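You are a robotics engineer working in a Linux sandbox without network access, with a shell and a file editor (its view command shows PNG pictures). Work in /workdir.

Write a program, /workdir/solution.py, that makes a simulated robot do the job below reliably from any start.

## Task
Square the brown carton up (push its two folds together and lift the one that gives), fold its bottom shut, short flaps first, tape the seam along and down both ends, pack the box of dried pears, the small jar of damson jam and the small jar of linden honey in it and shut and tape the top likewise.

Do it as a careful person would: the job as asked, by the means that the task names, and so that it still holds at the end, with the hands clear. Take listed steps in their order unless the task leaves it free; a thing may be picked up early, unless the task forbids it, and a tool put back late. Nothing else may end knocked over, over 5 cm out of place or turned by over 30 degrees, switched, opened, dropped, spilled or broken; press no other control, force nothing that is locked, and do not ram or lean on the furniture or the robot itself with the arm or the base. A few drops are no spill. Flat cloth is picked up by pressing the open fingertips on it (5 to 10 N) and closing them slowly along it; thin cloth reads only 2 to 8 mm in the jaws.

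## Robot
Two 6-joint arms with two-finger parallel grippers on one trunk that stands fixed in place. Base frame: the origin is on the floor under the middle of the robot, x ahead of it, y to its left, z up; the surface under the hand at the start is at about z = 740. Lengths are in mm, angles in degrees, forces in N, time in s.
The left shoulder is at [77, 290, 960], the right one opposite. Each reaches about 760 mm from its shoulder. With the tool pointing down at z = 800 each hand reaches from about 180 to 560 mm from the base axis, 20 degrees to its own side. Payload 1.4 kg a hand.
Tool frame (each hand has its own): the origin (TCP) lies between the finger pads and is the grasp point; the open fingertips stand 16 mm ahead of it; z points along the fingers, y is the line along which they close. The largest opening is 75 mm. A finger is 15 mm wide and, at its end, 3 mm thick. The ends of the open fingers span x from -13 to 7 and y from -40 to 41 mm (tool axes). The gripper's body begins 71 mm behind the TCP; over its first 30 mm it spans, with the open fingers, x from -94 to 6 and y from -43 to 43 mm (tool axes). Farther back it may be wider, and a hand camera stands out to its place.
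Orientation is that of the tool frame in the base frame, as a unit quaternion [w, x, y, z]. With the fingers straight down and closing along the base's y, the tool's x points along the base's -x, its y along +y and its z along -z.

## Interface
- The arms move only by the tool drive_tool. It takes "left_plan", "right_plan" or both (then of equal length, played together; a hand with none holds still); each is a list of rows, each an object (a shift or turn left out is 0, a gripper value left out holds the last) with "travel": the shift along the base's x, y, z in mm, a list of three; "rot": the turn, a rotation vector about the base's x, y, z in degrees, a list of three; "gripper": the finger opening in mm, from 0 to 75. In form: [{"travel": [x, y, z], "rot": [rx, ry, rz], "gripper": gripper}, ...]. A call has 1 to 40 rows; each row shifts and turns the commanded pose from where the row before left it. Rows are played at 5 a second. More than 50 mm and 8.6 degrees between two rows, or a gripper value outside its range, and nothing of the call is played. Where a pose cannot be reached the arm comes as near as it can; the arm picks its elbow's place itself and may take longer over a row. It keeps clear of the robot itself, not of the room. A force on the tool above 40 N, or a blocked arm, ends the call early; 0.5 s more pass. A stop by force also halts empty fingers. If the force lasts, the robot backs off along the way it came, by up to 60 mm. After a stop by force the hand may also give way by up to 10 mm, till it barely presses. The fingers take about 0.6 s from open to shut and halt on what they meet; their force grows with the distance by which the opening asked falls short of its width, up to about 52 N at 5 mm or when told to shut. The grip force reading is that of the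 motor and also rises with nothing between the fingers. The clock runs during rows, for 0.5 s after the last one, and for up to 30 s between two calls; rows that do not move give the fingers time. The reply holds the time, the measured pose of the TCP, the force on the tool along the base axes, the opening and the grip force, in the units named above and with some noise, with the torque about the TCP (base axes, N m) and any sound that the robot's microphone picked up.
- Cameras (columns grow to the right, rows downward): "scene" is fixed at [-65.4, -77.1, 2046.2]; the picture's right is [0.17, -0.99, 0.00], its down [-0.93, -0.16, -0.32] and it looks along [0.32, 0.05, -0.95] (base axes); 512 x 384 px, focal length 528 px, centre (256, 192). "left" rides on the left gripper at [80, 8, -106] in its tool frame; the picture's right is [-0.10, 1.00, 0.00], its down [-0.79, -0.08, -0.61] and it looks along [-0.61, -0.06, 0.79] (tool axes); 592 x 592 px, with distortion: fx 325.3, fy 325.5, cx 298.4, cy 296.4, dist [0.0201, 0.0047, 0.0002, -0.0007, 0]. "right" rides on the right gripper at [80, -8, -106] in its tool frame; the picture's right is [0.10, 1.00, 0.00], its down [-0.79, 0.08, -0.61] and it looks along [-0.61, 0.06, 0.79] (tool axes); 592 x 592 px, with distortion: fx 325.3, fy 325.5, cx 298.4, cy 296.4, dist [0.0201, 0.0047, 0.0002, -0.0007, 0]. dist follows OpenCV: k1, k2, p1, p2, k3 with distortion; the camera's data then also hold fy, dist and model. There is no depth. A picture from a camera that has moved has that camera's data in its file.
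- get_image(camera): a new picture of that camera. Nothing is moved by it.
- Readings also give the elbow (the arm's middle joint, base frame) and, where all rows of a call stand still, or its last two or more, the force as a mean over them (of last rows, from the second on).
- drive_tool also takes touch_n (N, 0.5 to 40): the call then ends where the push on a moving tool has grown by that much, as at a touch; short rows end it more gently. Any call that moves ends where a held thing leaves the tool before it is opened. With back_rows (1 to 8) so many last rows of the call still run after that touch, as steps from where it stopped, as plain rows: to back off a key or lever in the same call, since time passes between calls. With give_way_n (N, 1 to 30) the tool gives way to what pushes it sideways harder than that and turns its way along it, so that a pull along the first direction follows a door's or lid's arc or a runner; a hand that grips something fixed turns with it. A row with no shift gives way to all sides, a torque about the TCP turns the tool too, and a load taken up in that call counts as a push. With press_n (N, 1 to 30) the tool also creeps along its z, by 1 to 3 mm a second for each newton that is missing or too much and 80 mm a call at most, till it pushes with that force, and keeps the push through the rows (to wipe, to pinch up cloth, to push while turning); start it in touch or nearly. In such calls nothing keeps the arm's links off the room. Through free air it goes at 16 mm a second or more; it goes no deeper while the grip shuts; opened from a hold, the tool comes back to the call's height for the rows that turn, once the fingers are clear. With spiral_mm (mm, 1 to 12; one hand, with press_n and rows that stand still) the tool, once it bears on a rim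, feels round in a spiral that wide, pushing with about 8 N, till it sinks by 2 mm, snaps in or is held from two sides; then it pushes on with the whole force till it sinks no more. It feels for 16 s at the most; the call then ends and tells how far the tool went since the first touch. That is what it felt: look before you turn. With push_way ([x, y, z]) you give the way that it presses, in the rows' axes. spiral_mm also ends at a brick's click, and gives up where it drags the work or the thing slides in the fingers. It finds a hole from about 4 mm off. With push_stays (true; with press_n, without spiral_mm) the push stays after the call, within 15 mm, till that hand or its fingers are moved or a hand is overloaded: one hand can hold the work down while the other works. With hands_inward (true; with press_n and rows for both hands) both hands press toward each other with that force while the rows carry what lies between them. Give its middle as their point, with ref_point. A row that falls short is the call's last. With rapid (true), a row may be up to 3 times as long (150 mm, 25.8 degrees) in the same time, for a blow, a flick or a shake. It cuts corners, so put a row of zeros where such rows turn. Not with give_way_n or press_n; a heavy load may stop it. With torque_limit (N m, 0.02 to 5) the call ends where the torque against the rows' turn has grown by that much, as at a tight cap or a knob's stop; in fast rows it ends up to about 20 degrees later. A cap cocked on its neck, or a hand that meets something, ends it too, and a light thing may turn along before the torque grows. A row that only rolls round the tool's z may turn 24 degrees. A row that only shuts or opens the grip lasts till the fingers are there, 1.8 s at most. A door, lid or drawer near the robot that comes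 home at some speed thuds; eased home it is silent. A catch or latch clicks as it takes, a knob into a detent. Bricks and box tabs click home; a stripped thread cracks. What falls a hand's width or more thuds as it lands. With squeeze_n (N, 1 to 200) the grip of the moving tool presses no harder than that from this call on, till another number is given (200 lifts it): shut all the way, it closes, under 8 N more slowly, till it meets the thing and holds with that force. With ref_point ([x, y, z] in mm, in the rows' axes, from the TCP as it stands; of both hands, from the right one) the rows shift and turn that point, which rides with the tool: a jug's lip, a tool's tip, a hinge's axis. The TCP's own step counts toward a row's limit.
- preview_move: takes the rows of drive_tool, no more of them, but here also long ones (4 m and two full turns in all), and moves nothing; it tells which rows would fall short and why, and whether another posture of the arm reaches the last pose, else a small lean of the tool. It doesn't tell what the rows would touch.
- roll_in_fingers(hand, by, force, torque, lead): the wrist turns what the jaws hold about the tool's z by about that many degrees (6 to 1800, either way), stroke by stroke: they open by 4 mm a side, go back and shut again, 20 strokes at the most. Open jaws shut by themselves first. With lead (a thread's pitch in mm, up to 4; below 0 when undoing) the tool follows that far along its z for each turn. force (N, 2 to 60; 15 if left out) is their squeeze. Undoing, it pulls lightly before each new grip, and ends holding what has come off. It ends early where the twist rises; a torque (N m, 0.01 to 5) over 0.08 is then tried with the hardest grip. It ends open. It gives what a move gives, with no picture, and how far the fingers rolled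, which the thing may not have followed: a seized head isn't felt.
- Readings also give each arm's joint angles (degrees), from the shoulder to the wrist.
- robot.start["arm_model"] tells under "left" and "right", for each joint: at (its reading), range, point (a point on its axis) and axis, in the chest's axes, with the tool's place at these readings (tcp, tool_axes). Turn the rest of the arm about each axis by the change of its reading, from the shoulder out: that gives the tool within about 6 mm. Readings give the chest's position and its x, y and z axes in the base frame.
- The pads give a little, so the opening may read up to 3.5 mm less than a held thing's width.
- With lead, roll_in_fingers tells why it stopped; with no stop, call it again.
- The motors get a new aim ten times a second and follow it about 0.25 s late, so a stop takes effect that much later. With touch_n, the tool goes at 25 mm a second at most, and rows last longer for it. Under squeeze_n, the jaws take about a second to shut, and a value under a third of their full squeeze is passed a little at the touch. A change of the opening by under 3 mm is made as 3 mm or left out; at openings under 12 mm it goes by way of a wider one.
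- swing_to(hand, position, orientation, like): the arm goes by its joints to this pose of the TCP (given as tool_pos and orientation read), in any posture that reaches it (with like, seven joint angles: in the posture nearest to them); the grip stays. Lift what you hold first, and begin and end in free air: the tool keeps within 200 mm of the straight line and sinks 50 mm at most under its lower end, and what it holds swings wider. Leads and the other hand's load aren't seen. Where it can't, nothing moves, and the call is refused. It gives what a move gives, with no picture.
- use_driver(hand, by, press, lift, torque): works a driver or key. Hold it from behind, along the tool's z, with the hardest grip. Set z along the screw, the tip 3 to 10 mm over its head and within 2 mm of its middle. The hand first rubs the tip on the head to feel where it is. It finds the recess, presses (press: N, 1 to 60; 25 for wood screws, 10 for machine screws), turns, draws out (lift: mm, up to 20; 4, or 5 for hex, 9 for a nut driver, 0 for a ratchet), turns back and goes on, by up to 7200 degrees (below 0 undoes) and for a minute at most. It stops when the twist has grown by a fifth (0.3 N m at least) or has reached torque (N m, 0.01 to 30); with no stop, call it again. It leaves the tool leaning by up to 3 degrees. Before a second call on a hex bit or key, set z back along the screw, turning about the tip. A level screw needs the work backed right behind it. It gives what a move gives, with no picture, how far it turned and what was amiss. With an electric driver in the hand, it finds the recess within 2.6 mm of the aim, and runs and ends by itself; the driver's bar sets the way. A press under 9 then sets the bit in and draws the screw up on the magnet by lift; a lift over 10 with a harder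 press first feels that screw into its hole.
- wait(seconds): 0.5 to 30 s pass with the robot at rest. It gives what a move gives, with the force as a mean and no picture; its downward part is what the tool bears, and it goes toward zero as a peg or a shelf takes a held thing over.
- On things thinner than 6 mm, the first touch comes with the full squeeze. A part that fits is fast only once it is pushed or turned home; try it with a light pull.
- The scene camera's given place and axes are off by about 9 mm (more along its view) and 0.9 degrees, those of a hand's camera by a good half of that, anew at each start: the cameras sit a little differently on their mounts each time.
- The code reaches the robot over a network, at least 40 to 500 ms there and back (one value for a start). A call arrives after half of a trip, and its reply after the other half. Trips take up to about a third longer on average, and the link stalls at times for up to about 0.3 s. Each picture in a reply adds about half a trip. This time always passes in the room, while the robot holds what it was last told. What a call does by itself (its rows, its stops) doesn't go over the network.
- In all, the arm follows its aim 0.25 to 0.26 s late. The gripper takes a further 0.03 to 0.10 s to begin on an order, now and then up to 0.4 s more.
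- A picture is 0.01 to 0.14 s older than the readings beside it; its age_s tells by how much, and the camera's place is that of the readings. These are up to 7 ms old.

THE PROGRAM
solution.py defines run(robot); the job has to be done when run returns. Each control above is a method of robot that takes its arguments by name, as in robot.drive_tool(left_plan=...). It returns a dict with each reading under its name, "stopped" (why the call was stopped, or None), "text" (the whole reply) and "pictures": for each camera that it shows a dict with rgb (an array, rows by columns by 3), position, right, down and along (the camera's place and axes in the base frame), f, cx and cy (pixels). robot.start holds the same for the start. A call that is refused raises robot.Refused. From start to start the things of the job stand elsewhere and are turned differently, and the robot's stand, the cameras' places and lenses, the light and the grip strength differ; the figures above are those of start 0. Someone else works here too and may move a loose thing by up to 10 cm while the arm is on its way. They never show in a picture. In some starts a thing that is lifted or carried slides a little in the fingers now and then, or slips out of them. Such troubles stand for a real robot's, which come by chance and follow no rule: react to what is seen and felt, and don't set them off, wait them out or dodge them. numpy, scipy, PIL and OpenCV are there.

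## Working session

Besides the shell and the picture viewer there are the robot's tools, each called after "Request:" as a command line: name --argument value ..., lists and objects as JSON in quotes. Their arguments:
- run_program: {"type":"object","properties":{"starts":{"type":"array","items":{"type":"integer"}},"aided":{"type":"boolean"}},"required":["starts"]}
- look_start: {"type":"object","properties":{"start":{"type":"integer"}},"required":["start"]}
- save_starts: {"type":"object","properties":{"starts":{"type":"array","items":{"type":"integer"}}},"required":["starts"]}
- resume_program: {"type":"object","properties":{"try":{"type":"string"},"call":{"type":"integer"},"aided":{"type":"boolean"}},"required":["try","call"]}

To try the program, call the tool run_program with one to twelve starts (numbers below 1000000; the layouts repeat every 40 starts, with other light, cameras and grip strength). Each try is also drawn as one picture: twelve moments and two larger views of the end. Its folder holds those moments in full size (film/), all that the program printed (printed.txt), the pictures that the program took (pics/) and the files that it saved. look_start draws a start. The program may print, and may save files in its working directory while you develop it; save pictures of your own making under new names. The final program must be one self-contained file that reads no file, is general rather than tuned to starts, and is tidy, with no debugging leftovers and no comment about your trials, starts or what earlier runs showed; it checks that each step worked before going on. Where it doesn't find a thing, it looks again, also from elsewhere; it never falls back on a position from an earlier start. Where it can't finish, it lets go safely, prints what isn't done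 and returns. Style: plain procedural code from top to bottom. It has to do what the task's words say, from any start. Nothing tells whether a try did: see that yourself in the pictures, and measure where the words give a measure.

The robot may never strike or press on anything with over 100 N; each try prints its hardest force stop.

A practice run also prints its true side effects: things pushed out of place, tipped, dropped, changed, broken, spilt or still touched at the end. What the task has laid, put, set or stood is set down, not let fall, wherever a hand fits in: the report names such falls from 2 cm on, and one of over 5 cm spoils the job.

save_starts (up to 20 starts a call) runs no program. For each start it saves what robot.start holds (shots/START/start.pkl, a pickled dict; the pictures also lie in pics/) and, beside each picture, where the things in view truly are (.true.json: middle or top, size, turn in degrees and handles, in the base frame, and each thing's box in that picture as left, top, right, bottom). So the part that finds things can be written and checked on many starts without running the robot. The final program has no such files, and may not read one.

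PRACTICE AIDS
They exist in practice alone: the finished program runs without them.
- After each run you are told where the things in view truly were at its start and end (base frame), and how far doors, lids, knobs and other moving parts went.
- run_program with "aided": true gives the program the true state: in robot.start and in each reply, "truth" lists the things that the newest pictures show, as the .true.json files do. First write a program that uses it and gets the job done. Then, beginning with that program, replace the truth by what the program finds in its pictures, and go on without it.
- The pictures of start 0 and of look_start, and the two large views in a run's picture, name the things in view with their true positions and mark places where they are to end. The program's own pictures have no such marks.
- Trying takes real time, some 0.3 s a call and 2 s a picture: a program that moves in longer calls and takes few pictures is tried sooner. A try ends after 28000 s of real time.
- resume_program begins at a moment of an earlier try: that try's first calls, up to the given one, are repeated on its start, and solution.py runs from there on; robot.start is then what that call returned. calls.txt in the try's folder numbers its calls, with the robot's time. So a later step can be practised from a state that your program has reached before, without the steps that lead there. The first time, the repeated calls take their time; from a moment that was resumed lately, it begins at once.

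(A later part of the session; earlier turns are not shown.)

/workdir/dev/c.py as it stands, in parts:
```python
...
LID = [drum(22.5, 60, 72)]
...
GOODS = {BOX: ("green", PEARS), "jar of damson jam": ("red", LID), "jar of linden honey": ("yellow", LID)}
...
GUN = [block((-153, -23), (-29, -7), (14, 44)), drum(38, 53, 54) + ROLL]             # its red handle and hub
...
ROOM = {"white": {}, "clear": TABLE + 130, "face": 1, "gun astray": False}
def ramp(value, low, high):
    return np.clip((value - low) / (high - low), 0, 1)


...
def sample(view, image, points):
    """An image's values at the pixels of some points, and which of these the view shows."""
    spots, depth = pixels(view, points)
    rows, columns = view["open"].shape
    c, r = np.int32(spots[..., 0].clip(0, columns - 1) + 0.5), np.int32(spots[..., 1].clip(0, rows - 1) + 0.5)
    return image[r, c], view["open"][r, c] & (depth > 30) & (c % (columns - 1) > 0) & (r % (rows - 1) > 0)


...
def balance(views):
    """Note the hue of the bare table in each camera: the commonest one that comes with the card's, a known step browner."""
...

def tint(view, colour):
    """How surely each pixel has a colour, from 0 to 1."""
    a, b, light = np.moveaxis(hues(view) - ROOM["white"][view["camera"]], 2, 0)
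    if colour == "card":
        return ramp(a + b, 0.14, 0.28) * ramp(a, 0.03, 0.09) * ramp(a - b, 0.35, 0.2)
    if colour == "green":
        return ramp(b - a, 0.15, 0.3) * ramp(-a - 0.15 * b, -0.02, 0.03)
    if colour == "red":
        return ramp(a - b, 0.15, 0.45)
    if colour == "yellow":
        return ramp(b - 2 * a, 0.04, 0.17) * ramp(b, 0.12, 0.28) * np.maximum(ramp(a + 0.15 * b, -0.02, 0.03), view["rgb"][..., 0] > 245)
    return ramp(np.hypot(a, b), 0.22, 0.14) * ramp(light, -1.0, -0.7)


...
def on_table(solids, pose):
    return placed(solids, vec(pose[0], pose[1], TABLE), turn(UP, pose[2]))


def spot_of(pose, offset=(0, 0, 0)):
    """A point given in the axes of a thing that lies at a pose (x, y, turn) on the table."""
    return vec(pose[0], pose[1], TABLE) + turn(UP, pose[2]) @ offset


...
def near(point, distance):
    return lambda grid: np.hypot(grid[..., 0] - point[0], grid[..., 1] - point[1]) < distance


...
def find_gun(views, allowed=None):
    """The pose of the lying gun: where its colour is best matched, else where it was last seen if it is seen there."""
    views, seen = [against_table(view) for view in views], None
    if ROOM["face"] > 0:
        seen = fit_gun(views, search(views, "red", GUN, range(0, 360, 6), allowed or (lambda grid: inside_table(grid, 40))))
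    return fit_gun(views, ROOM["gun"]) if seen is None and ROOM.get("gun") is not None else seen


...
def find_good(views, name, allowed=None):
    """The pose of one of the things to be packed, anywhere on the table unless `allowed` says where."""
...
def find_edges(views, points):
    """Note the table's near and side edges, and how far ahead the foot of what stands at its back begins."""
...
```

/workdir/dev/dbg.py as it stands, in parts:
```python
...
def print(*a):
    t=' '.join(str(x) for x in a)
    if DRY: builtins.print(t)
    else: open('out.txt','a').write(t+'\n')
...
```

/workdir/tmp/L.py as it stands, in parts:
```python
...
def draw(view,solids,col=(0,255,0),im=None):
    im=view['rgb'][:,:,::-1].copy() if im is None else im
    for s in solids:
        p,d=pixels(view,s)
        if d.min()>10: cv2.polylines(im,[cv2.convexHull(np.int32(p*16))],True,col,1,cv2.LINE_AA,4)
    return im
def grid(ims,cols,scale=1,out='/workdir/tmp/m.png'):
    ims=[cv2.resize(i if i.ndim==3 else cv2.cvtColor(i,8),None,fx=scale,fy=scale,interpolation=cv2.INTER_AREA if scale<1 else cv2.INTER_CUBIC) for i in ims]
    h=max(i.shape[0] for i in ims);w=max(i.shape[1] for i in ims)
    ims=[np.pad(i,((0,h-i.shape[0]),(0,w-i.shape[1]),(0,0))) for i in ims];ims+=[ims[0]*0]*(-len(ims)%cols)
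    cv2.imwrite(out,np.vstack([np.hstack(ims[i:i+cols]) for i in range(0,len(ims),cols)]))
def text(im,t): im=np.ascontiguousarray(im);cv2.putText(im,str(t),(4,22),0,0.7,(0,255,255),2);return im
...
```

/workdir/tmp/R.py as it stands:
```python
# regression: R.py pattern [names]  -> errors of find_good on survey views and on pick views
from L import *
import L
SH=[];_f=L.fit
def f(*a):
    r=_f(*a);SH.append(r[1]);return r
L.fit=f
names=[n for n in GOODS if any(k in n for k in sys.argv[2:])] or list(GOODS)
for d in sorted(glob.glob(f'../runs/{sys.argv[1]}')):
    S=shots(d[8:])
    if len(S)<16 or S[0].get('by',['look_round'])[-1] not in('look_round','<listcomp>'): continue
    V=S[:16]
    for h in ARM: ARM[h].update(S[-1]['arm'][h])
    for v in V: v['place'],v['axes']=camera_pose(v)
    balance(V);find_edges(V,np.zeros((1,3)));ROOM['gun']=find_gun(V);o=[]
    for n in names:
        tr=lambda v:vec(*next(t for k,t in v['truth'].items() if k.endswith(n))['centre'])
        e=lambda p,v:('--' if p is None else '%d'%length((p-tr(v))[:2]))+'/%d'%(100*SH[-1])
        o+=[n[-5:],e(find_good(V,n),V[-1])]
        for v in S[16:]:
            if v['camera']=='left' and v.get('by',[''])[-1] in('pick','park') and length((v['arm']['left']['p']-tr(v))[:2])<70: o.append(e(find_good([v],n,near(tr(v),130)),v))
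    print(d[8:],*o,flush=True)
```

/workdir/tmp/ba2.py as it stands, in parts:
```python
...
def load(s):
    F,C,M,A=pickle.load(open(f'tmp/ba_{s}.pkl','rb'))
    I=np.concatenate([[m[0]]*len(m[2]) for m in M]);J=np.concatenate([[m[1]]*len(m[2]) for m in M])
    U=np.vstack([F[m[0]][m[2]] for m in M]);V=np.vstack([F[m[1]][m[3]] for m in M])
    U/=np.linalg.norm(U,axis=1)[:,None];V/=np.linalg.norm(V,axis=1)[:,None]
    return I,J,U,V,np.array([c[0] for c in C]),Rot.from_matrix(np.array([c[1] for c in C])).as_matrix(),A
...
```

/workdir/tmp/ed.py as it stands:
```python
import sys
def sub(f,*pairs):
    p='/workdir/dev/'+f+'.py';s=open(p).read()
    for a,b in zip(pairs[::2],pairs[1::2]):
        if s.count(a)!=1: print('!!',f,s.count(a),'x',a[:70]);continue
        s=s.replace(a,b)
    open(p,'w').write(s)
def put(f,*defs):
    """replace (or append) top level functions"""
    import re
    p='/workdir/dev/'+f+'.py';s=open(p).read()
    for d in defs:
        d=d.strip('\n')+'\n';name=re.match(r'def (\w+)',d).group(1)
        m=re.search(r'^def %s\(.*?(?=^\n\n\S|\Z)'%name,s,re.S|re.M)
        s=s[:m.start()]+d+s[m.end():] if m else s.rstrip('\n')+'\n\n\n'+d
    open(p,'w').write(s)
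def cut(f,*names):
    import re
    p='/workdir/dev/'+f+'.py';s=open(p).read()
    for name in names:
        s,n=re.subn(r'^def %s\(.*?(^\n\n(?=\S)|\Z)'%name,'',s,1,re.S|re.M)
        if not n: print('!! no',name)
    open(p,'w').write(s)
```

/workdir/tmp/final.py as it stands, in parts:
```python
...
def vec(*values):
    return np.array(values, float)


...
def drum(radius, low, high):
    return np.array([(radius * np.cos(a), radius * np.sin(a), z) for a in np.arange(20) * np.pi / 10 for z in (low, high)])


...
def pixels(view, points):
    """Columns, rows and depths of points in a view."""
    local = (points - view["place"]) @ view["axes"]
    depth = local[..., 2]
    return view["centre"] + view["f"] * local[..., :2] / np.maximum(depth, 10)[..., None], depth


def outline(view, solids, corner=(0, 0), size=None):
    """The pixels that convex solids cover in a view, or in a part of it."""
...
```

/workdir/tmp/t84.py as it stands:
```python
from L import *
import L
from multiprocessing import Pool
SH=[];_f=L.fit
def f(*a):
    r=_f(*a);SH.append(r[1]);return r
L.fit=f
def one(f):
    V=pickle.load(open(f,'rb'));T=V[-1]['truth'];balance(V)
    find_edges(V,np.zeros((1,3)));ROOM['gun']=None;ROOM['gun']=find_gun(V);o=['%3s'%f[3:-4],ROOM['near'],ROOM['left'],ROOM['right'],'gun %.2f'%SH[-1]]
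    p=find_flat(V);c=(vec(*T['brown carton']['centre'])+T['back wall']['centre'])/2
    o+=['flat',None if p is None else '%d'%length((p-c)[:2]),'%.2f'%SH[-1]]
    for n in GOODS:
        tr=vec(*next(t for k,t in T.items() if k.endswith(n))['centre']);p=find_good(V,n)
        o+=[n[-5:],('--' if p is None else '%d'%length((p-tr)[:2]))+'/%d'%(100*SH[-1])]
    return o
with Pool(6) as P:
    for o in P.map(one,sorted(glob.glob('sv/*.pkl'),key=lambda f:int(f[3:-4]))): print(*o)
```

```bash
cd /workdir/tmp && sed -n 260,400p ../dev/d.py && cat > t85.py <<'E'
from L import *
import L
SH=[];_f=L.fit
def f(*a):
    r=_f(*a);SH.append(r);return r
L.fit=f
ims=[]
n='jar of linden honey'
for s in sys.argv[1:]:
    V=pickle.load(open(f'sv/{s}.pkl','rb'));T=V[-1]['truth'];balance(V)
    find_edges(V,np.zeros((1,3)));ROOM['gun']=None;ROOM['gun']=find_gun(V)
    tr=vec(*next(t for k,t in T.items() if k.endswith(n))['centre']);al=find_good(V,n)
    for i,v in enumerate(V):
        val,sh=sample(v,v['rgb'],on_table([drum(15,72,72)],al)[0])
        if sh.all() and val.min(1).mean()>215:
            p=find_good([v],n,near(tr,130));print(s,i,val.mean(0),SH[-1][0][:2]-al[:2],'%.2f'%SH[-1][1])
            c=np.int32(pixels(v,spot_of(al,(0,0,60))[None])[0][0]).clip(70,592-70)
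            for im in (draw(v,on_table(LID,SH[-1][0])),np.uint8(tint(v,'yellow')*255)): ims.append(im[c[1]-70:c[1]+70,c[0]-70:c[0]+70])
grid(ims,8,1.3)
E
python3 t85.py 29 9 16 44 81 20 13 10
```

```text
            return w
        grip(robot, hand, 75)
        go(robot, **{hand: backed(w, 60)}, speed=80)
    raise Trouble("the %s could not be taken hold of" % name)


def let_go(robot, hand, opening):
    w = moved(ARM[hand]["goal"], max(0, off_goal(hand)[2] - 4) * UP)
    ARM[hand]["load"] = (0, TIP)
    go(robot, **{hand: w})
    grip(robot, hand, opening)
    go(robot, **{hand: backed(w, 50)}, speed=70)


def loose_grasps(name, pose):
    """Ways to take one of the goods with the left hand, the steepest first."""
    ahead = bearing(outward("left", pose))
    if GOODS[name][1] is LID:
        return [grasp_at(pose, 66 * UP, tool(ahead + aside, dip), vec(-1, 0, 5))
                for dip in around(90, 26, 122) for aside in (0, 30, -30, 60, -60)]
    return [grasp_at(pose, 47 * UP, tool(pose[2] + end, dip), vec(0, 0, 0)) for dip in around(90, 50, 122) for end in (0, 180)]


def packing_grasps(name, pose):
    """Grasps from straight above that leave the hand's body room between the open flaps."""
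    if GOODS[name][1] is LID:
        return [grasp_at(pose, 66 * UP, tool(bearing(outward("left", pose)) + aside, 90), vec(-1, 0, 7)) for aside in around(0, -90, 90, 15)]
    return [grasp_at(pose, vec(-30 * end, 0, 44), tool(pose[2] + 90 - 90 * end, 90), TIP, 66) for end in (1, -1)]


def parked(name, pose, ready, spare=0):
    """Whether a thing is out of the way of the work and, if it is to be ready, can be taken for packing."""
    discs, line = footprint(name, pose), np.interp(ROOM["left"], (330, 390), (198, 232))
    return ((discs[:, 1] - discs[:, 2]).min() > line + spare and room_round(discs, name) > 8 + spare
            and (not ready or choose_grasp("left", name, packing_grasps(name, pose), spare / 2) is not None))


def hinders_box(name, pose):
    """Whether a jar would stand close to the box while that cannot be taken where it is."""
    box = ROOM[BOX]
    return name != BOX and box is not None and length((pose - box)[:2]) < 175 and choose_grasp("left", BOX, loose_grasps(BOX, box)) is None


def ways_to_park(name, grasp):
    """Waypoints that take a held thing to free places at the left; a narrow table's near end is kept for the box."""
    pose, first = ROOM[name], max(290, ROOM["near"] + 33)
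    kept = 140 * (ROOM["left"] < 335 and name != BOX and ROOM[BOX] is not None)
    spots = sorted(block(np.arange(first + kept, 630, 8), np.arange(min(400, ROOM["left"] - 33), 230, -7), (0,)), key=lambda p: p[0] - p[1] / 5)
    wishes = (np.interp(ROOM["left"] - first, (-30, 100), (18, 45)), True), (18, True), (18, False)
    for (gap, ready), (x, y, _), aside in itertools.product(wishes, spots, around(0, -60, 60, 20)):
        goal = vec(x, y, pose[2] + bearing(outward("left", (x, y))) - bearing(outward("left", pose)) + aside)
        discs, down = footprint(name, goal), carried(grasp, pose, goal)
        if (inside_table(discs, 32).all() and room_round(discs, name) > gap and margin("left", down) > 4
                and min(hand_room("left", backed(down, far, 65), name) for far in (0, 50)) > 8 and parked(name, goal, ready, 10)
                and not (gap > 18 and hinders_box(name, goal))):
            course = np.linspace(pose, goal, 15)
            low = min(min(room_round(footprint(name, p), name), hand_room("left", carried(grasp, pose, p, 15, 46), name)) for p in course) > 20
            yield [raised("left", carried(grasp, pose, p, 25 if low else 95), 0) for p in course[::7]] + [moved(down, 12 * UP)]


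def slide_box(robot):
    """Slide the box to where it can be taken, with a fingertip on its top and mostly along its length so that it does not tip."""
    seek(robot, BOX)
    pose, ahead = ROOM[BOX], outward("left", ROOM[BOX])
    wanted = -unit(ahead) if pose[0] > 330 else unit(2 * X + Y)
    along, across = (np.sign(way @ wanted) * way for way in turn(UP, pose[2]).T[:2])
    postures = [(90, 0), (98, 0), *itertools.product(range(70, 20, -7), (-90, 90))]

    def options():
        for end, far, aside in itertools.product((along, -along), (100, 60), (40, 20)):
            pull = far * (end * np.cos(np.radians(aside)) + across * np.sin(np.radians(aside)))
            top = spot_of(pose, 60 * UP) + 12 * end - 17 * across
            if pull @ wanted > 20 and min(room_round(footprint(BOX, pose + t * pull), BOX) for t in (0.3, 0.6, 1)) > 12:
                paths = ([at(top + shift, tool(bearing(ahead), *posture), 0) for shift in (15 * UP, 0 * UP, pull)] for posture in postures)
                yield from (path for path in paths if min(hand_room("left", w, BOX) for w in path) > 8)

    above, on, end = first_fit("left", options())
    travel(robot, ROOM["clear"], left=above)
    go(robot, left=[moved(on, push=-HEAVE), moved(end, push=-HEAVE), end, moved(end, 40 * UP)], speed=45)
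    ROOM[BOX] = pose + end["p"] - on["p"]
    seek(robot, BOX)


def park(robot, name, ready=False):
    """Move one of the goods to the left, out of the way."""
    put_down = False
    for _ in range(8):
        if parked(name, ROOM[name], ready or not put_down) and (put_down or not hinders_box(name, ROOM[name])):
            return
        grasp = pick(robot, name, lambda pose: loose_grasps(name, pose))
        if grasp is None:
            if GOODS[name][1] is LID:
                break
            slide_box(robot)
            continue
        path = first_fit("left", ways_to_park(name, grasp), 4)
        go(robot, left=path, speed=100, exact=True)
        go(robot, left=moved(path[-1], -14 * UP), speed=30)
        let_go(robot, "left", 68)
        put_down = True
        foot = path[-1]["p"] + path[-1]["R"] @ grasp["spot"]
        ROOM[name] = vec(*foot[:2], ROOM[name][2] + turn_between(grasp["R"], path[-1]["R"])[2])
        seen = find_good([take(robot, "left")], name, near(foot, 60))
        if seen is None:
            seek(robot, name)
        else:
            ROOM[name] = seen
    raise Trouble("the %s could not be moved out of the way" % name)


def make_room(robot):
    for name in sorted(GOODS, key=lambda name: length(outward("left", ROOM[name]))):
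        park(robot, name)


# ---------------------------------------------------------------- squaring the carton up

def look_flat(robot):
    for aside in (0, 25, -25):
        seen = find_flat(look(robot, spot_of(ROOM["flat"]), 380, 43, aside=aside, height=TABLE + 130))
        if seen is not None:
            ROOM["flat"] = seen
            return seen
    raise Trouble("the flat carton was not found again")


def dragging(path, force):
    """The path with a push along it, to overcome friction."""
    return path[:1] + [dict(b, push=b["push"] + force * (b["p"] - a["p"]) / (length(b["p"] - a["p"]) + 0.5)) for a, b in zip(path, path[1:])]


def follow_paths(robot, paths, height):
    travel(robot, height, **{hand: path[0] for hand, path in paths.items()})
    go(robot, **{hand: path[1:] for hand, path in paths.items()}, speed=55, spin=15)


def steer(robot, course, left_tip, hands=tuple(ARM), press=4):
    """Lead the carton through a course of poses with the left fingertip on its top and the right one across from it."""
    def options(s):
        for dip, inward, follow in itertools.product(around(74, 58, 98), (35, 55, 15), (1, 0.5)):
            path = dragging([at(spot_of(p, vec(s, s, 1) * left_tip), tool(follow * (p[2] - course[:, 2].mean()) - s * inward, dip), 0, -press * UP)
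29 0 [254.8 254.8 254.8] [-43.7 138.3] 0.00
29 2 [254.7 254.6 251.2] [-20.7 115. ] 0.00
29 6 [254.3 254.5 230.3] [-36.7 115. ] 0.00
9 3 [254.7 254.6 230.7] [109.7 -34.9] 0.00
9 7 [254.7 254.7 215.6] [ 13.7 117.1] 0.00
44 1 [253.9 253.8 251.6] [  53.9 -112.4] 0.00
13 1 [247.2 247.4 232.2] [ 97.6 -63.8] 0.00
```

View /workdir/tmp/m.png

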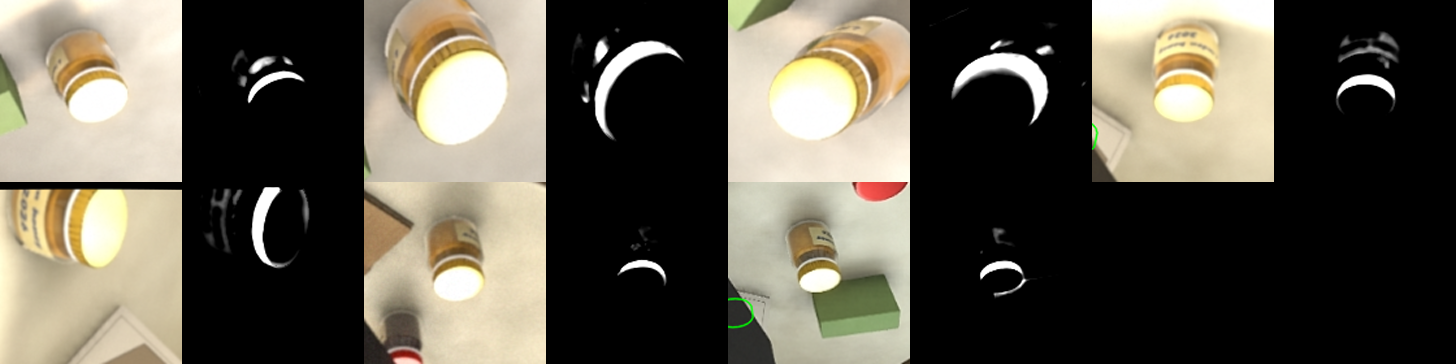

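```bash
cd /workdir/tmp && python3 - <<'E'
from ed import *
sub('c','''def tint(view, colour):''','''def with_glare(view, sure):
    """A colour's map with the burnt-out pixels that its small patches curve round, as on a shiny lid."""
    discs = np.zeros(sure.shape, np.uint8)
    for patch in cv2.findContours(np.uint8(sure > 0.5), cv2.RETR_EXTERNAL, cv2.CHAIN_APPROX_SIMPLE)[0]:
        (c, r), radius = cv2.minEnclosingCircle(patch)
        if radius < 70 and cv2.contourArea(patch) > 0.25 * radius ** 2:
            cv2.circle(discs, (round(c), round(r)), round(radius), 1, -1)
    return np.maximum(sure, discs * (view["rgb"][..., :2].min(2) > 235))


def tint(view, colour):''',
'''        return ramp(b - 2 * a, 0.04, 0.17) * ramp(b, 0.12, 0.28) * np.maximum(ramp(a + 0.15 * b, -0.02, 0.03), view["rgb"][..., 0] > 245)
''','''        warm = np.maximum(ramp(a + 0.15 * b, -0.02, 0.03), view["rgb"][..., 0] > 245)
        return with_glare(view, ramp(b - 2 * a, 0.04, 0.17) * ramp(b, 0.12, 0.28) * warm)
''')
E
python3 t85.py 29 9 16 44 81 20 13 10; python3 t84.py | awk '{print $1,$NF}' | tr '\n' ' '
```

```text
29 0 [254.7 254.7 254.7] [1.4 0.3] 0.82
29 2 [254.7 254.8 250.2] [ 1.7 -0.1] 0.92
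29 6 [254.6 254.6 227.2] [3.1 0.1] 0.89
9 3 [254.8 254.7 231.6] [-1.  -0.9] 0.89
9 7 [254.8 254.8 217.2] [-1.3 -0.2] 0.89
44 1 [254.  253.8 251.7] [4.4 3.1] 0.69
13 1 [248.2 248.3 233.3] [ 0.2 -1.7] 0.82
2 3/75 3 3/77 6 3/86 7 4/84 9 1/77 10 3/76 12 4/75 13 4/76 14 2/89 15 4/84 16 4/71 17 2/90 18 3/80 19 6/84 20 3/72 21 4/80 22 4/84 23 3/91 27 1/92 28 4/91 29 4/86 30 2/88 31 0/78 32 3/86 33 4/79 34 3/90 35 3/90 37 5/92 38 3/88 39 3/80 44 0/73 45 3/89 81 5/79 
```

View /workdir/tmp/m.png

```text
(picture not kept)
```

```bash
cd /workdir/tmp && cat > t86.py <<'E'
from L import *
from multiprocessing import Pool
def one(f):
    V=pickle.load(open(f,'rb'));T=V[-1]['truth'];balance(V);o=[]
    find_edges(V,np.zeros((1,3)));ROOM['gun']=None;ROOM['gun']=find_gun(V)
    for n,(col,sol) in list(GOODS.items())+[('gun',('red',GUN))]:
        al=ROOM['gun'] if n=='gun' else find_good(V,n)
        for i,v in enumerate(V):
            m=outline(v,on_table(sol,al))>0
            if m.sum()>1500 and v['open'][m].all() and not (m[0].any() or m[-1].any() or m[:,0].any() or m[:,-1].any()):
                sh=tint(v,col)[m].mean()
                if sh<(0.68 if n=='gun' else 0.55):
                    c=np.int32(pixels(v,spot_of(al,(0,0,60))[None])[0][0]).clip(80,592-80)
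                    o.append((sh,text(v['rgb'][c[1]-80:c[1]+80,c[0]-80:c[0]+80,::-1],'%s %s %d'%(f[3:-4],n[-3:],100*sh))))
    return o
with Pool(2) as P: o=sum(P.map(one,glob.glob('sv/*.pkl')),[])
print(len(o));grid([i for s,i in sorted(o,key=lambda x:x[0])][:32],8)
E
python3 t86.py; python3 R.py '100_*' honey
```

```text
14
100_start27 honey 1/92 1/95 2/96 1/95
100_start28 honey 4/91 3/93 4/94 4/93
100_start29 honey 2/87
100_start30 honey 2/88 1/92 2/93 1/93
100_start31 honey 0/78 1/95 4/99 3/97
100_start32 honey 3/88 1/93 0/94 1/91
100_start33 honey 3/81 2/94 0/94 2/95
100_start34 honey 3/91 2/93 0/95 1/95
100_start35 honey 3/87 1/96 1/96 1/96
100_start37 honey 3/90 3/95 5/96 5/96
100_start38 honey 2/89 2/91 3/95 2/94
100_start39 honey 3/80 3/90 1/61 1/73
```

View /workdir/tmp/m.png

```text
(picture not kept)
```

```bash
cd /workdir && cat dev/g.py && cat lg.py && grep -n -i "left the\|slid\|leaves" runs/100_*/out.txt runs/098_*/out.txt runs/089_*/out.txt | cut -c1-220 | head -40
```

```text
# ---------------------------------------------------------------- turning the carton over and packing it

def tumble(robot, pose, turns):
    """Lift the carton by a fingertip on each end, a little off its middle, ease it through a quarter turn and set it down."""
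    ahead, start, high, end = (24, 108, 158, 96) if turns == 2 else (-2 * turns, 75, 129, 84)
    goal = vec(ROOM["work"] + (-40 if turns == 2 else 5), -88, pose[2])
    # The fingertips' gap to the carton, their height, their roll together and against each other, and their push.
    steps = ((20, start, -27, 0, 0), (6, start, -27, 0, 0), (0, start, -27, 0, 2), (0, start, -27, 0, 7), (0, high, -27, 0, 7),
             (0, high, 27, 0, 7), (0, high, 12, 20, 7), (0, high, 12, -20, 7), (0, high, 12, 20, 7), (0, high - 8, 20, 0, 7),
             (0, end + 8, 27, 0, 7), (0, end - 2, 27, 0, 5), (0, end - 2, 27, 0, 0), (22, end + 8, 8, 0, 0), (24, 205, 0, 0, 0))

    def options(hand):
        def axes(dip, aside, middle, roll, rub=0):
            return tool(bearing(inward) + s * aside, dip, s * (np.sign(turns) * roll - middle) + rub)

        def slant(posture):
            """The fingertips' rubber meets the card only while this stays below 1."""
            return max(np.abs(((inward @ axes(*posture, roll))[:2] - (0.2, 0)) / (0.37, 0.27)).max() for roll in (-27, 0, 27))

        s = SIDE[hand]
        inward = s * turn(UP, pose[2]) @ X
        for posture in sorted(itertools.product((12, 15, 18, 22, 26), range(0, 26, 5), (55, 65, 75, 85)), key=slant):
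            path = [at(spot_of(place, (0, ahead, height)) - (104 + away) * inward, axes(*posture, roll, rub), 0, force * inward)
                    for place, (away, height, roll, rub, force) in zip([pose] * 5 + [goal] * 10, steps)]
            if all(hand_room(hand, w) > 5 and (HAND @ w["R"].T + w["p"])[:, 2].min() > TABLE + 10 for w in path):
                yield path

    follow_paths(robot, {hand: first_fit(hand, options(hand), 4) for hand in ARM}, TABLE + HINGE[False] + 40)


def turn_over(robot):
    """Turn the bottom-up carton upright in two quarter turns."""
    if "tumbling" not in ROOM:
        ROOM["tumbling"] = turn_carton(robot, False, vec(ROOM["work"] - 14, -78, -95))
    for aside in (-20, -20, -20, 0, 20, 0, -20):
        seen = find_tumbled(look(robot, spot_of(ROOM["carton"], 90 * UP), 440, 50, None, aside, TABLE + 230), ROOM["carton"])
        if seen:
            ROOM["carton"], turns = seen
            dbg('turns',turns)
            if not turns:
                return
            tumble(robot, *seen)
    raise Trouble("the carton did not come upright")


def put_in(robot, pose, name, end):
    """Stand one of the goods on the carton's floor: a jar at either end (-1, 1), or the box across the middle (0)."""
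    def inside(height, along=62):
        return at(spot_of(pose, (along * end, 0 if end else -8, 2 * BOARD + height)), tool(pose[2] + 90 + 90 * end, 90), spot=grasp["spot"])

    rest(robot, "right")
    park(robot, name, True)
    grasp = pick(robot, name, lambda place: packing_grasps(name, place))
    if grasp is None:
        raise Trouble("the %s is out of reach" % name)
    high = TABLE + HINGE[True] + 155
    go(robot, left=raised("left", grasp, TABLE + 130), speed=100)
    go(robot, left=over_to("left", raised("left", inside(0, 38), high - 5), high), speed=120, exact=True)
    for w in (raised("left", inside(125, 42), 0), inside(72), inside(40), inside(15)):
        go(robot, left=[w, w], speed=45)
        if off_goal("left")[2] > 14:
            raise Trouble("the %s met something on its way into the carton" % name)
        go(robot, left=w, exact=True)
    go(robot, left=inside(-3), speed=25)
    dbg('down')
    let_go(robot, "left", 56)
    go(robot, left=raised("left", inside(135), 0), speed=80)


def lies_inside(robot, pose, name):
    """Whether a look from above shows one of the goods in the carton."""
    def within(grid):
        return (np.abs((grid - spot_of(pose)) @ turn(UP, pose[2]))[..., :2] < (95, 65)).all(-1)

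    seen = find_good(look(robot, spot_of(pose, 60 * UP), 340, 82, ("left",)), name, within)
    dbg_inside(name,seen)
    return seen is not None and within(spot_of(seen))


def pack(robot, name, end):
    ROOM["clear"] = TABLE + HINGE[True] + 100
    pose = shift_carton(robot, True, OPEN, vec(ROOM["work"], 20, -126), 8 * abs(end))
    if ("carried", name) not in ROOM or not lies_inside(robot, pose, name):
        ROOM["carried", name] = True
        put_in(robot, pose, name, end)
        if not lies_inside(robot, pose, name):
            raise Trouble("the %s is not seen in the carton" % name)
    ROOM[name] = None
# lg.py run first last [hands]: compact log
import sys;sys.path.insert(0,'/workdir/tmp')
from L import *
L=pickle.load(open(sorted(glob.glob(f'/workdir/runs/{sys.argv[1]}*'))[0]+'/log.pkl','rb'))
for n,name,r,A in L:
    if int(sys.argv[2])<=n<=int(sys.argv[3]):
        o=[str(n)]
        if 'time_s' in r:
            o.append('t%d'%r['time_s']);ARM.update(A);note(r)
            for h in ARM:
                if len(sys.argv)>4 and h[0] not in sys.argv[4]: continue
                a=ARM[h];g=a['goal'];f=lambda v:'('+','.join('%d'%round(x) for x in v)+')'
                o.append('%s %s e%s F%s g%d'%(h[0].upper(),f(where(h,g['spot'])),f(where(h,g['spot'])-g['p']-g['R']@g['spot']),f(a['force']),a['gap']))
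        else: o.append('pic')
        for t in r.get('truth',[]):
            if t['name']=='brown carton': o.append('C%s %d t%s'%([int(x) for x in t['centre']],t['yaw'],t.get('tilt')))
        print(*o)
runs/100_start28/out.txt:158:   ! 800 stopped in row 20 (right hand): the held thing left the tool; the commanded pose is now the measured one
runs/100_start28/out.txt:159:Trouble in taping the other half of the top: a move was stopped (stopped in row 20 (right hand): the held thing left the tool; the commanded pose is now the measured one).
runs/100_start32/out.txt:57:   ! 366 stopped in row 6 (right hand): the held thing left the tool; the commanded pose is now the measured one
runs/100_start32/out.txt:58:Trouble in taping the other half of the bottom: a move was stopped (stopped in row 6 (right hand): the held thing left the tool; the commanded pose is now the measured one).
runs/100_start33/out.txt:19:   ! 198 stopped in row 21 (left hand): the held thing left the tool; the commanded pose is now the measured one
runs/100_start34/out.txt:108:   ! 615 stopped in row 20 (left hand): the held thing left the tool; the commanded pose is now the measured one
runs/100_start35/out.txt:89:   ! 457 stopped in row 5 (left hand): the held thing left the tool; the commanded pose is now the measured one
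runs/100_start35/out.txt:90:Trouble in packing the box of dried pears: a move was stopped (stopped in row 5 (left hand): the held thing left the tool; the commanded pose is now the measured one).
runs/100_start37/out.txt:19:   ! 192 stopped in row 21 (left hand): the held thing left the tool; the commanded pose is now the measured one
runs/100_start37/out.txt:109:   ! 620 stopped in row 20 (left hand): the held thing left the tool; the commanded pose is now the measured one
runs/100_start38/out.txt:49:   ! 283 heard: thud | stopped in row 4 (right hand): the held thing left the tool; the commanded pose is now the measured one
runs/100_start38/out.txt:50:Trouble in taping one half of the bottom: a move was stopped (stopped in row 4 (right hand): the held thing left the tool; the commanded pose is now the measured one).
runs/098_start10/out.txt:113:   ! 656 stopped in row 22 (left hand): the held thing left the tool; the commanded pose is now the measured one
runs/098_start14/out.txt:19:   ! 208 stopped in row 21 (left hand): the held thing left the tool; the commanded pose is now the measured one
runs/098_start19/out.txt:19:   ! 199 stopped in row 20 (left hand): the held thing left the tool; the commanded pose is now the measured one
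runs/098_start2/out.txt:19:   ! 182 stopped in row 20 (left hand): the held thing left the tool; the commanded pose is now the measured one
runs/098_start2/out.txt:127:   ! 666 stopped in row 6 (right hand): the held thing left the tool; the commanded pose is now the measured one
runs/098_start2/out.txt:128:Trouble in taping one half of the top: a move was stopped (stopped in row 6 (right hand): the held thing left the tool; the commanded pose is now the measured one).
runs/098_start20/out.txt:87:   ! 504 stopped in row 5 (left hand): the held thing left the tool; the commanded pose is now the measured one
runs/098_start21/out.txt:86:   ! 496 stopped in row 5 (left hand): the held thing left the tool; the commanded pose is now the measured one
runs/098_start23/out.txt:69:   ! 415 heard: snap, thud | stopped in row 17 (right hand): the held thing left the tool; the commanded pose is now the measured one
runs/098_start23/out.txt:70:Trouble in taping the other half of the bottom: a move was stopped (stopped in row 17 (right hand): the held thing left the tool; the commanded pose is now the measured one).
runs/089_start10/out.txt:18:   ! 188 stopped in row 20 (left hand): the held thing left the tool; the commanded pose is now the measured one
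runs/089_start12/out.txt:48:   ! 288 heard: thud | stopped in row 7 (right hand): the held thing left the tool; the commanded pose is now the measured one
runs/089_start12/out.txt:49:Trouble in taping one half of the bottom: a move was stopped (stopped in row 7 (right hand): the held thing left the tool; the commanded pose is now the measured one).
runs/089_start16/out.txt:19:   ! 221 stopped in row 20 (left hand): the held thing left the tool; the commanded pose is now the measured one
runs/089_start16/out.txt:36:   ! 307 heard: thud | stopped in row 9 (right hand): the held thing left the tool; the commanded pose is now the measured one
runs/089_start16/out.txt:37:Trouble in taping one half of the bottom: a move was stopped (stopped in row 9 (right hand): the held thing left the tool; the commanded pose is now the measured one).
runs/089_start22/out.txt:19:   ! 193 stopped in row 21 (left hand): the held thing left the tool; the commanded pose is now the measured one
runs/089_start22/out.txt:111:   ! 640 stopped in row 22 (left hand): the held thing left the tool; the commanded pose is now the measured one
runs/089_start44/out.txt:5:   ! 69 stopped in row 11 (left hand): the held thing left the tool; the commanded pose is now the measured one
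runs/089_start44/out.txt:6:Trouble in making room: a move was stopped (stopped in row 11 (left hand): the held thing left the tool; the commanded pose is now the measured one).
runs/089_start45/out.txt:6:   ! 95 stopped in row 7 (left hand): the held thing left the tool; the commanded pose is now the measured one
runs/089_start45/out.txt:7:Trouble in making room: a move was stopped (stopped in row 7 (left hand): the held thing left the tool; the commanded pose is now the measured one).
runs/089_start45/out.txt:160:   ! 798 stopped in row 12 (right hand): the held thing left the tool; the commanded pose is now the measured one
runs/089_start45/out.txt:161:Trouble in taping the other half of the top: a move was stopped (stopped in row 12 (right hand): the held thing left the tool; the commanded pose is now the measured one).
runs/089_start6/out.txt:69:   ! 380 stopped in row 9 (right hand): the held thing left the tool; the commanded pose is now the measured one
runs/089_start6/out.txt:70:Trouble in taping the other half of the bottom: a move was stopped (stopped in row 9 (right hand): the held thing left the tool; the commanded pose is now the measured one).
runs/089_start9/out.txt:22:   ! 189 stopped in row 22 (left hand): the held thing left the tool; the commanded pose is now the measured one
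```

```bash
cd /workdir && python3 lg.py 098_start20 499 507 l; python3 lg.py 098_start21 491 499 l
```

```text
499 t1060 L (293,345,799) e(-1,-2,-1) F(0,0,2) g75 C[354, 58, 792] 54 t90
500 pic C[354, 58, 792] 54 t90
501 t1061 L (297,349,769) e(0,0,-1) F(1,-2,2) g66 C[354, 58, 792] 54 t90
502 t1063 L (296,349,739) e(0,0,-1) F(0,-1,0) g66 C[354, 58, 792] 54 t90
503 t1066 L (296,349,739) e(0,0,-1) F(1,-2,6) g44 C[354, 58, 792] 54 t90
504 t1068 L (281,324,872) e(0,0,2) F(0,-1,-2) g28 C[354, 58, 792] 54 t90
505 t1069 L (281,324,872) e(0,0,0) F(0,0,0) g16 C[354, 58, 792] 54 t90
506 t1070 L (281,325,872) e(0,2,0) F(-1,-1,-1) g0 C[354, 58, 792] 54 t90
507 t1075 L (380,39,1003) e(-1,-3,8) F(2,-3,2) g0 C[354, 58, 792] 54 t90
491 pic C[359, 63, 792] 53 t90
492 t1068 L (472,312,772) e(4,-1,2) F(1,1,1) g65 C[359, 63, 792] 53 t90
493 t1069 L (470,312,770) e(2,-1,0) F(2,1,0) g65 C[359, 63, 792] 53 t90
494 t1071 L (468,313,740) e(0,0,0) F(0,1,3) g65 C[359, 63, 792] 53 t90
495 t1074 L (469,312,740) e(1,-1,0) F(2,0,5) g44 C[359, 63, 792] 53 t90
496 t1076 L (473,283,874) e(3,0,4) F(2,1,-2) g27 C[359, 63, 792] 53 t90
497 t1077 L (472,283,872) e(0,0,-1) F(0,0,0) g13 C[359, 63, 792] 53 t90
498 t1078 L (472,281,874) e(0,-2,1) F(-1,-1,-2) g0 C[359, 63, 792] 53 t90
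499 t1085 L (381,43,998) e(0,-2,3) F(4,-3,2) g0 C[359, 63, 792] 53 t90
```

```bash
cd /workdir && sed -n 84,96p runs/098_start20/out.txt | cut -c1-230; echo; sed -n 83,94p runs/098_start21/out.txt | cut -c1-230; echo; sed -n 86,97p runs/100_start35/out.txt | cut -c1-230; cat > tmp/t87.py <<'E'
from L import *
for run,n0 in (('098_start20',503),('098_start21',495),('100_start35',456)):
    Lg=pickle.load(open(f'../runs/{run}/log.pkl','rb'));last=None
    for n,name,r,A in Lg:
        if n0-4<=n<=n0+60:
            t=[t for t in r.get('truth',[]) if 'pears' in t['name']]
            s=(np.round(t[0]['centre']).tolist(),round(t[0]['yaw']),t[0].get('tilt')) if t else None
            if (s and s!=last) or n in(n0,n0+1): print(run,n,r.get('left_finger_force'),r.get('left_opening'),r.get('left_tool_pos'),s)
            last=s or last
E
cd tmp; python3 t87.py | cut -c1-150
```

```text
491 shifted L e1,-1,0 F1,1,1 g75 R e0,0,0 F-4,-5,-2 g2 C[355, 59, 793] y54 t90 lw87
497 standing [ 412   20 -126   90] 0.96 err [-2.5  1.3  0.4] 
503 pick pears [296. 349.  60.] err [-1.8  0.1]
   ! 504 stopped in row 5 (left hand): the held thing left the tool; the commanded pose is now the measured one
521 down L e1,-1,2 F1,1,1 g0 R e-1,-2,-1 F0,0,-1 g74 C[354, 58, 792] y54 t90 lw87
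528 inside pears None [-191.3 -281.1   30. ] 0
Trouble in packing the box of dried pears: the box of dried pears is not seen in the carton.
528 pack line 1878 L e0,3,1 F-5,2,-1 g75 R e-1,-2,-1 F1,0,0 g74 C[354, 58, 792] y54 t90 lw87
542 standing [ 411   20 -126   90] 0.96 err [-2.9  1.2  0.2] 
545 inside pears None [-191.3 -281.1   30. ] 0
553 pick pears [298. 338.  63.] err [-1.6  0.4]
573 down L e1,0,3 F0,0,2 g44 R e-1,-1,-1 F2,0,1 g74 C[354, 58, 792] y54 t90 lw87
580 inside pears [405.   23.  144.9] [-1.3 -8.4 34. ] 0

475 shifted L e0,1,0 F2,0,1 g75 R e0,1,1 F-3,-6,-2 g3 C[359, 64, 793] y53 t90 lw87
481 standing [ 411   23 -126   90] 0.96 err [-7.   0.5  1.4] 
495 pick pears [468. 313.  94.] err [-4.1  2.7]
   ! 496 stopped in row 5 (left hand): the held thing left the tool; the commanded pose is now the measured one
512 down L e1,0,3 F0,-1,1 g0 R e-1,2,-3 F-1,0,-1 g74 C[359, 63, 792] y53 t90 lw87
519 inside pears None [-252.9 -115.5   30. ] 0
Trouble in packing the box of dried pears: the box of dried pears is not seen in the carton.
519 pack line 1878 L e0,0,-2 F3,-1,1 g75 R e-1,2,-3 F-1,0,0 g74 C[359, 63, 792] y53 t90 lw87
533 standing [ 411   21 -127   90] 0.95 err [-7.1 -1.2  0.1] 
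536 inside pears None [-252.9 -115.5   30. ] 0
545 pick pears [473. 298.  91.] err [-4.3  3.8]
561 down L e0,0,2 F0,0,4 g44 R e-2,-2,-3 F1,1,1 g74 C[359, 63, 792] y53 t90 lw87

444 shifted L e0,-1,-1 F1,0,2 g75 R e-2,1,0 F-2,-5,-2 g3 C[357, 63, 794] y54 t90 lw87
450 standing [ 411   21 -126   90] 0.97 err [-4.7 -1.2  0.4] 
456 pick pears [290. 403.  56.] err [-2.8  2.6]
   ! 457 stopped in row 5 (left hand): the held thing left the tool; the commanded pose is now the measured one
Trouble in packing the box of dried pears: a move was stopped (stopped in row 5 (left hand): the held thing left the tool; the commanded pose is now the measured one).
459 pack line 1884 put_in line 1856 go line 312 play line 272 L e-1,1,0 F0,-1,0 g0 R e-2,-3,-2 F-1,1,0 g75 C[356, 62, 792] y54 t90 lw87
471 standing [ 411   21 -126   90] 0.97 err [-4.6 -1.2  0.4] 
474 inside pears None [-215.1 -318.2   30. ] 0
482 pick pears [283. 386.  50.] err [-1.8  1.6]
499 down L e1,0,1 F0,-1,0 g44 R e-3,-3,-2 F1,1,0 g75 C[356, 62, 792] y54 t90 lw87
506 inside pears [402.5  29.7 144.3] [  0.8 -13.   34. ] 0
MARK m7 call 507 t=1127 C[356, 62, 792] y54 t90 lw87
098_start20 499 0.1 75.0 [281.1, 324.1, 858.7] ([296.0, 350.0, 770.0], -120, 0)
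098_start20 503 13.2 44.5 [283.4, 328.2, 798.5] ([298.0, 349.0, 770.0], -119, 0)
098_start20 504 0.1 28.5 [283.1, 328.0, 888.6] ([299.0, 339.0, 770.0], -117, 0)
098_start20 553 12.4 44.2 [286.9, 315.3, 798.3] ([300.0, 338.0, 770.0], -117, 0)
098_start20 554 12.3 44.2 [289.2, 315.4, 885.8] ([302.0, 339.0, 856.0], -117, 1)
098_start20 555 11.9 44.2 [374.2, 30.4, 1023.2] ([406.0, 22.0, 995.0], 144, 11)
098_start20 556 12.2 44.2 [375.0, 31.9, 1020.7] ([406.0, 22.0, 994.0], 144, 11)
098_start20 557 12.1 44.2 [376.4, 32.6, 1014.1] ([407.0, 23.0, 987.0], 144, 9)
098_start20 559 12.4 44.2 [378.4, 29.9, 930.5] ([406.0, 24.0, 900.0], 144, 1)
098_start20 561 11.8 44.2 [379.6, 30.9, 931.8] ([407.0, 24.0, 900.0], 145, 1)
098_start20 562 12.7 44.2 [380.7, 30.5, 932.2] ([408.0, 24.0, 900.0], 145, 1)
098_start21 491 None None None ([473.0, 310.0, 770.0], 95, 0)
098_start21 495 11.5 44.3 [474.6, 279.0, 802.1] ([472.0, 310.0, 770.0], 94, 0)
098_start21 496 0.1 27.8 [474.9, 279.6, 892.4] ([478.0, 294.0, 770.0], 91, 0)
098_start21 545 9.7 44.6 [477.4, 267.2, 801.9] ([477.0, 294.0, 770.0], 91, 0)
098_start21 546 9.6 44.6 [479.6, 267.7, 891.2] ([480.0, 294.0, 857.0], 91, 1)
098_start21 547 9.4 44.6 [379.1, 35.2, 1016.1] ([405.0, 22.0, 984.0], -38, 11)
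098_start21 548 9.5 44.6 [380.8, 33.9, 935.4] ([402.0, 24.0, 900.0], -38, 2)
098_start21 550 9.4 44.6 [382.4, 31.4, 885.3] ([404.0, 23.0, 850.0], -39, 2)
098_start21 552 9.8 44.6 [383.0, 35.5, 879.1] ([405.0, 27.0, 844.0], -38, 2)
098_start21 553 9.1 44.3 [383.1, 35.0, 879.2] ([405.0, 27.0, 844.0], -37, 2)
098_start21 554 9.9 44.3 [384.2, 34.3, 880.5] ([407.0, 25.0, 845.0], -37, 2)
098_start21 555 9.4 44.3 [386.5, 31.5, 853.2] ([409.0, 24.0, 819.0], -37, 2)
100_start35 452 0.1 75.0 [278.1, 380.2, 854.7] ([293.0, 400.0, 770.0], 57, 0)
100_start35 456 12.7 44.3 [278.3, 381.7, 796.3] ([293.0, 400.0, 770.0], 57, 0)
100_start35 457 0.0 27.5 [275.5, 379.2, 884.6] ([285.0, 383.0, 770.0], 50, 0)
100_start35 482 15.1 44.2 [267.4, 365.2, 796.7] ([285.0, 384.0, 770.0], 50, 0)
100_start35 483 14.9 44.2 [269.0, 365.3, 884.3] ([286.0, 384.0, 857.0], 50, 1)
100_start35 484 15.0 44.2 [372.3, 41.0, 1012.8] ([401.0, 25.0, 990.0], -36, 10)
100_start35 485 15.0 44.2 [373.9, 41.0, 1011.3] ([402.0, 25.0, 989.0], -36, 10)
100_start35 486 14.7 44.2 [380.9, 36.9, 931.1] ([407.0, 24.0, 904.0], -36, 1)
100_start35 488 14.4 44.2 [379.6, 41.0, 932.6] ([405.0, 26.0, 904.0], -36, 1)
100_start35 489 14.9 44.2 [379.4, 41.8, 877.5] ([405.0, 28.0, 850.0], -36, 1)
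100_start35 491 15.2 44.2 [378.5, 42.9, 877.5] ([404.0, 29.0, 850.0], -36, 1)
100_start35 492 14.9 44.2 [381.9, 40.4, 881.4] ([407.0, 26.0, 854.0], -36, 1)
100_start35 493 14.4 44.2 [382.2, 39.6, 881.4] ([407.0, 26.0, 853.0], -36, 1)
100_start35 494 14.9 44.2 [382.7, 38.8, 848.8] ([408.0, 25.0, 822.0], -36, 1)
100_start35 496 15.0 44.2 [381.2, 40.4, 848.5] ([407.0, 26.0, 821.0], -36, 1)
100_start35 497 14.8 44.2 [382.0, 39.5, 823.5] ([408.0, 26.0, 797.0], -36, 1)
100_start35 498 14.4 44.2 [382.2, 39.4, 823.2] ([408.0, 26.0, 796.0], -36, 1)
100_start35 499 14.8 44.2 [381.5, 39.5, 805.5] ([407.0, 27.0, 778.0], -36, 1)
100_start35 500 14.5 44.2 [379.9, 41.3, 801.6] ([405.0, 28.0, 774.0], -36, 1)
100_start35 501 0.0 56.2 [379.8, 41.5, 801.3] ([405.0, 29.0, 774.0], -36, 0)
```

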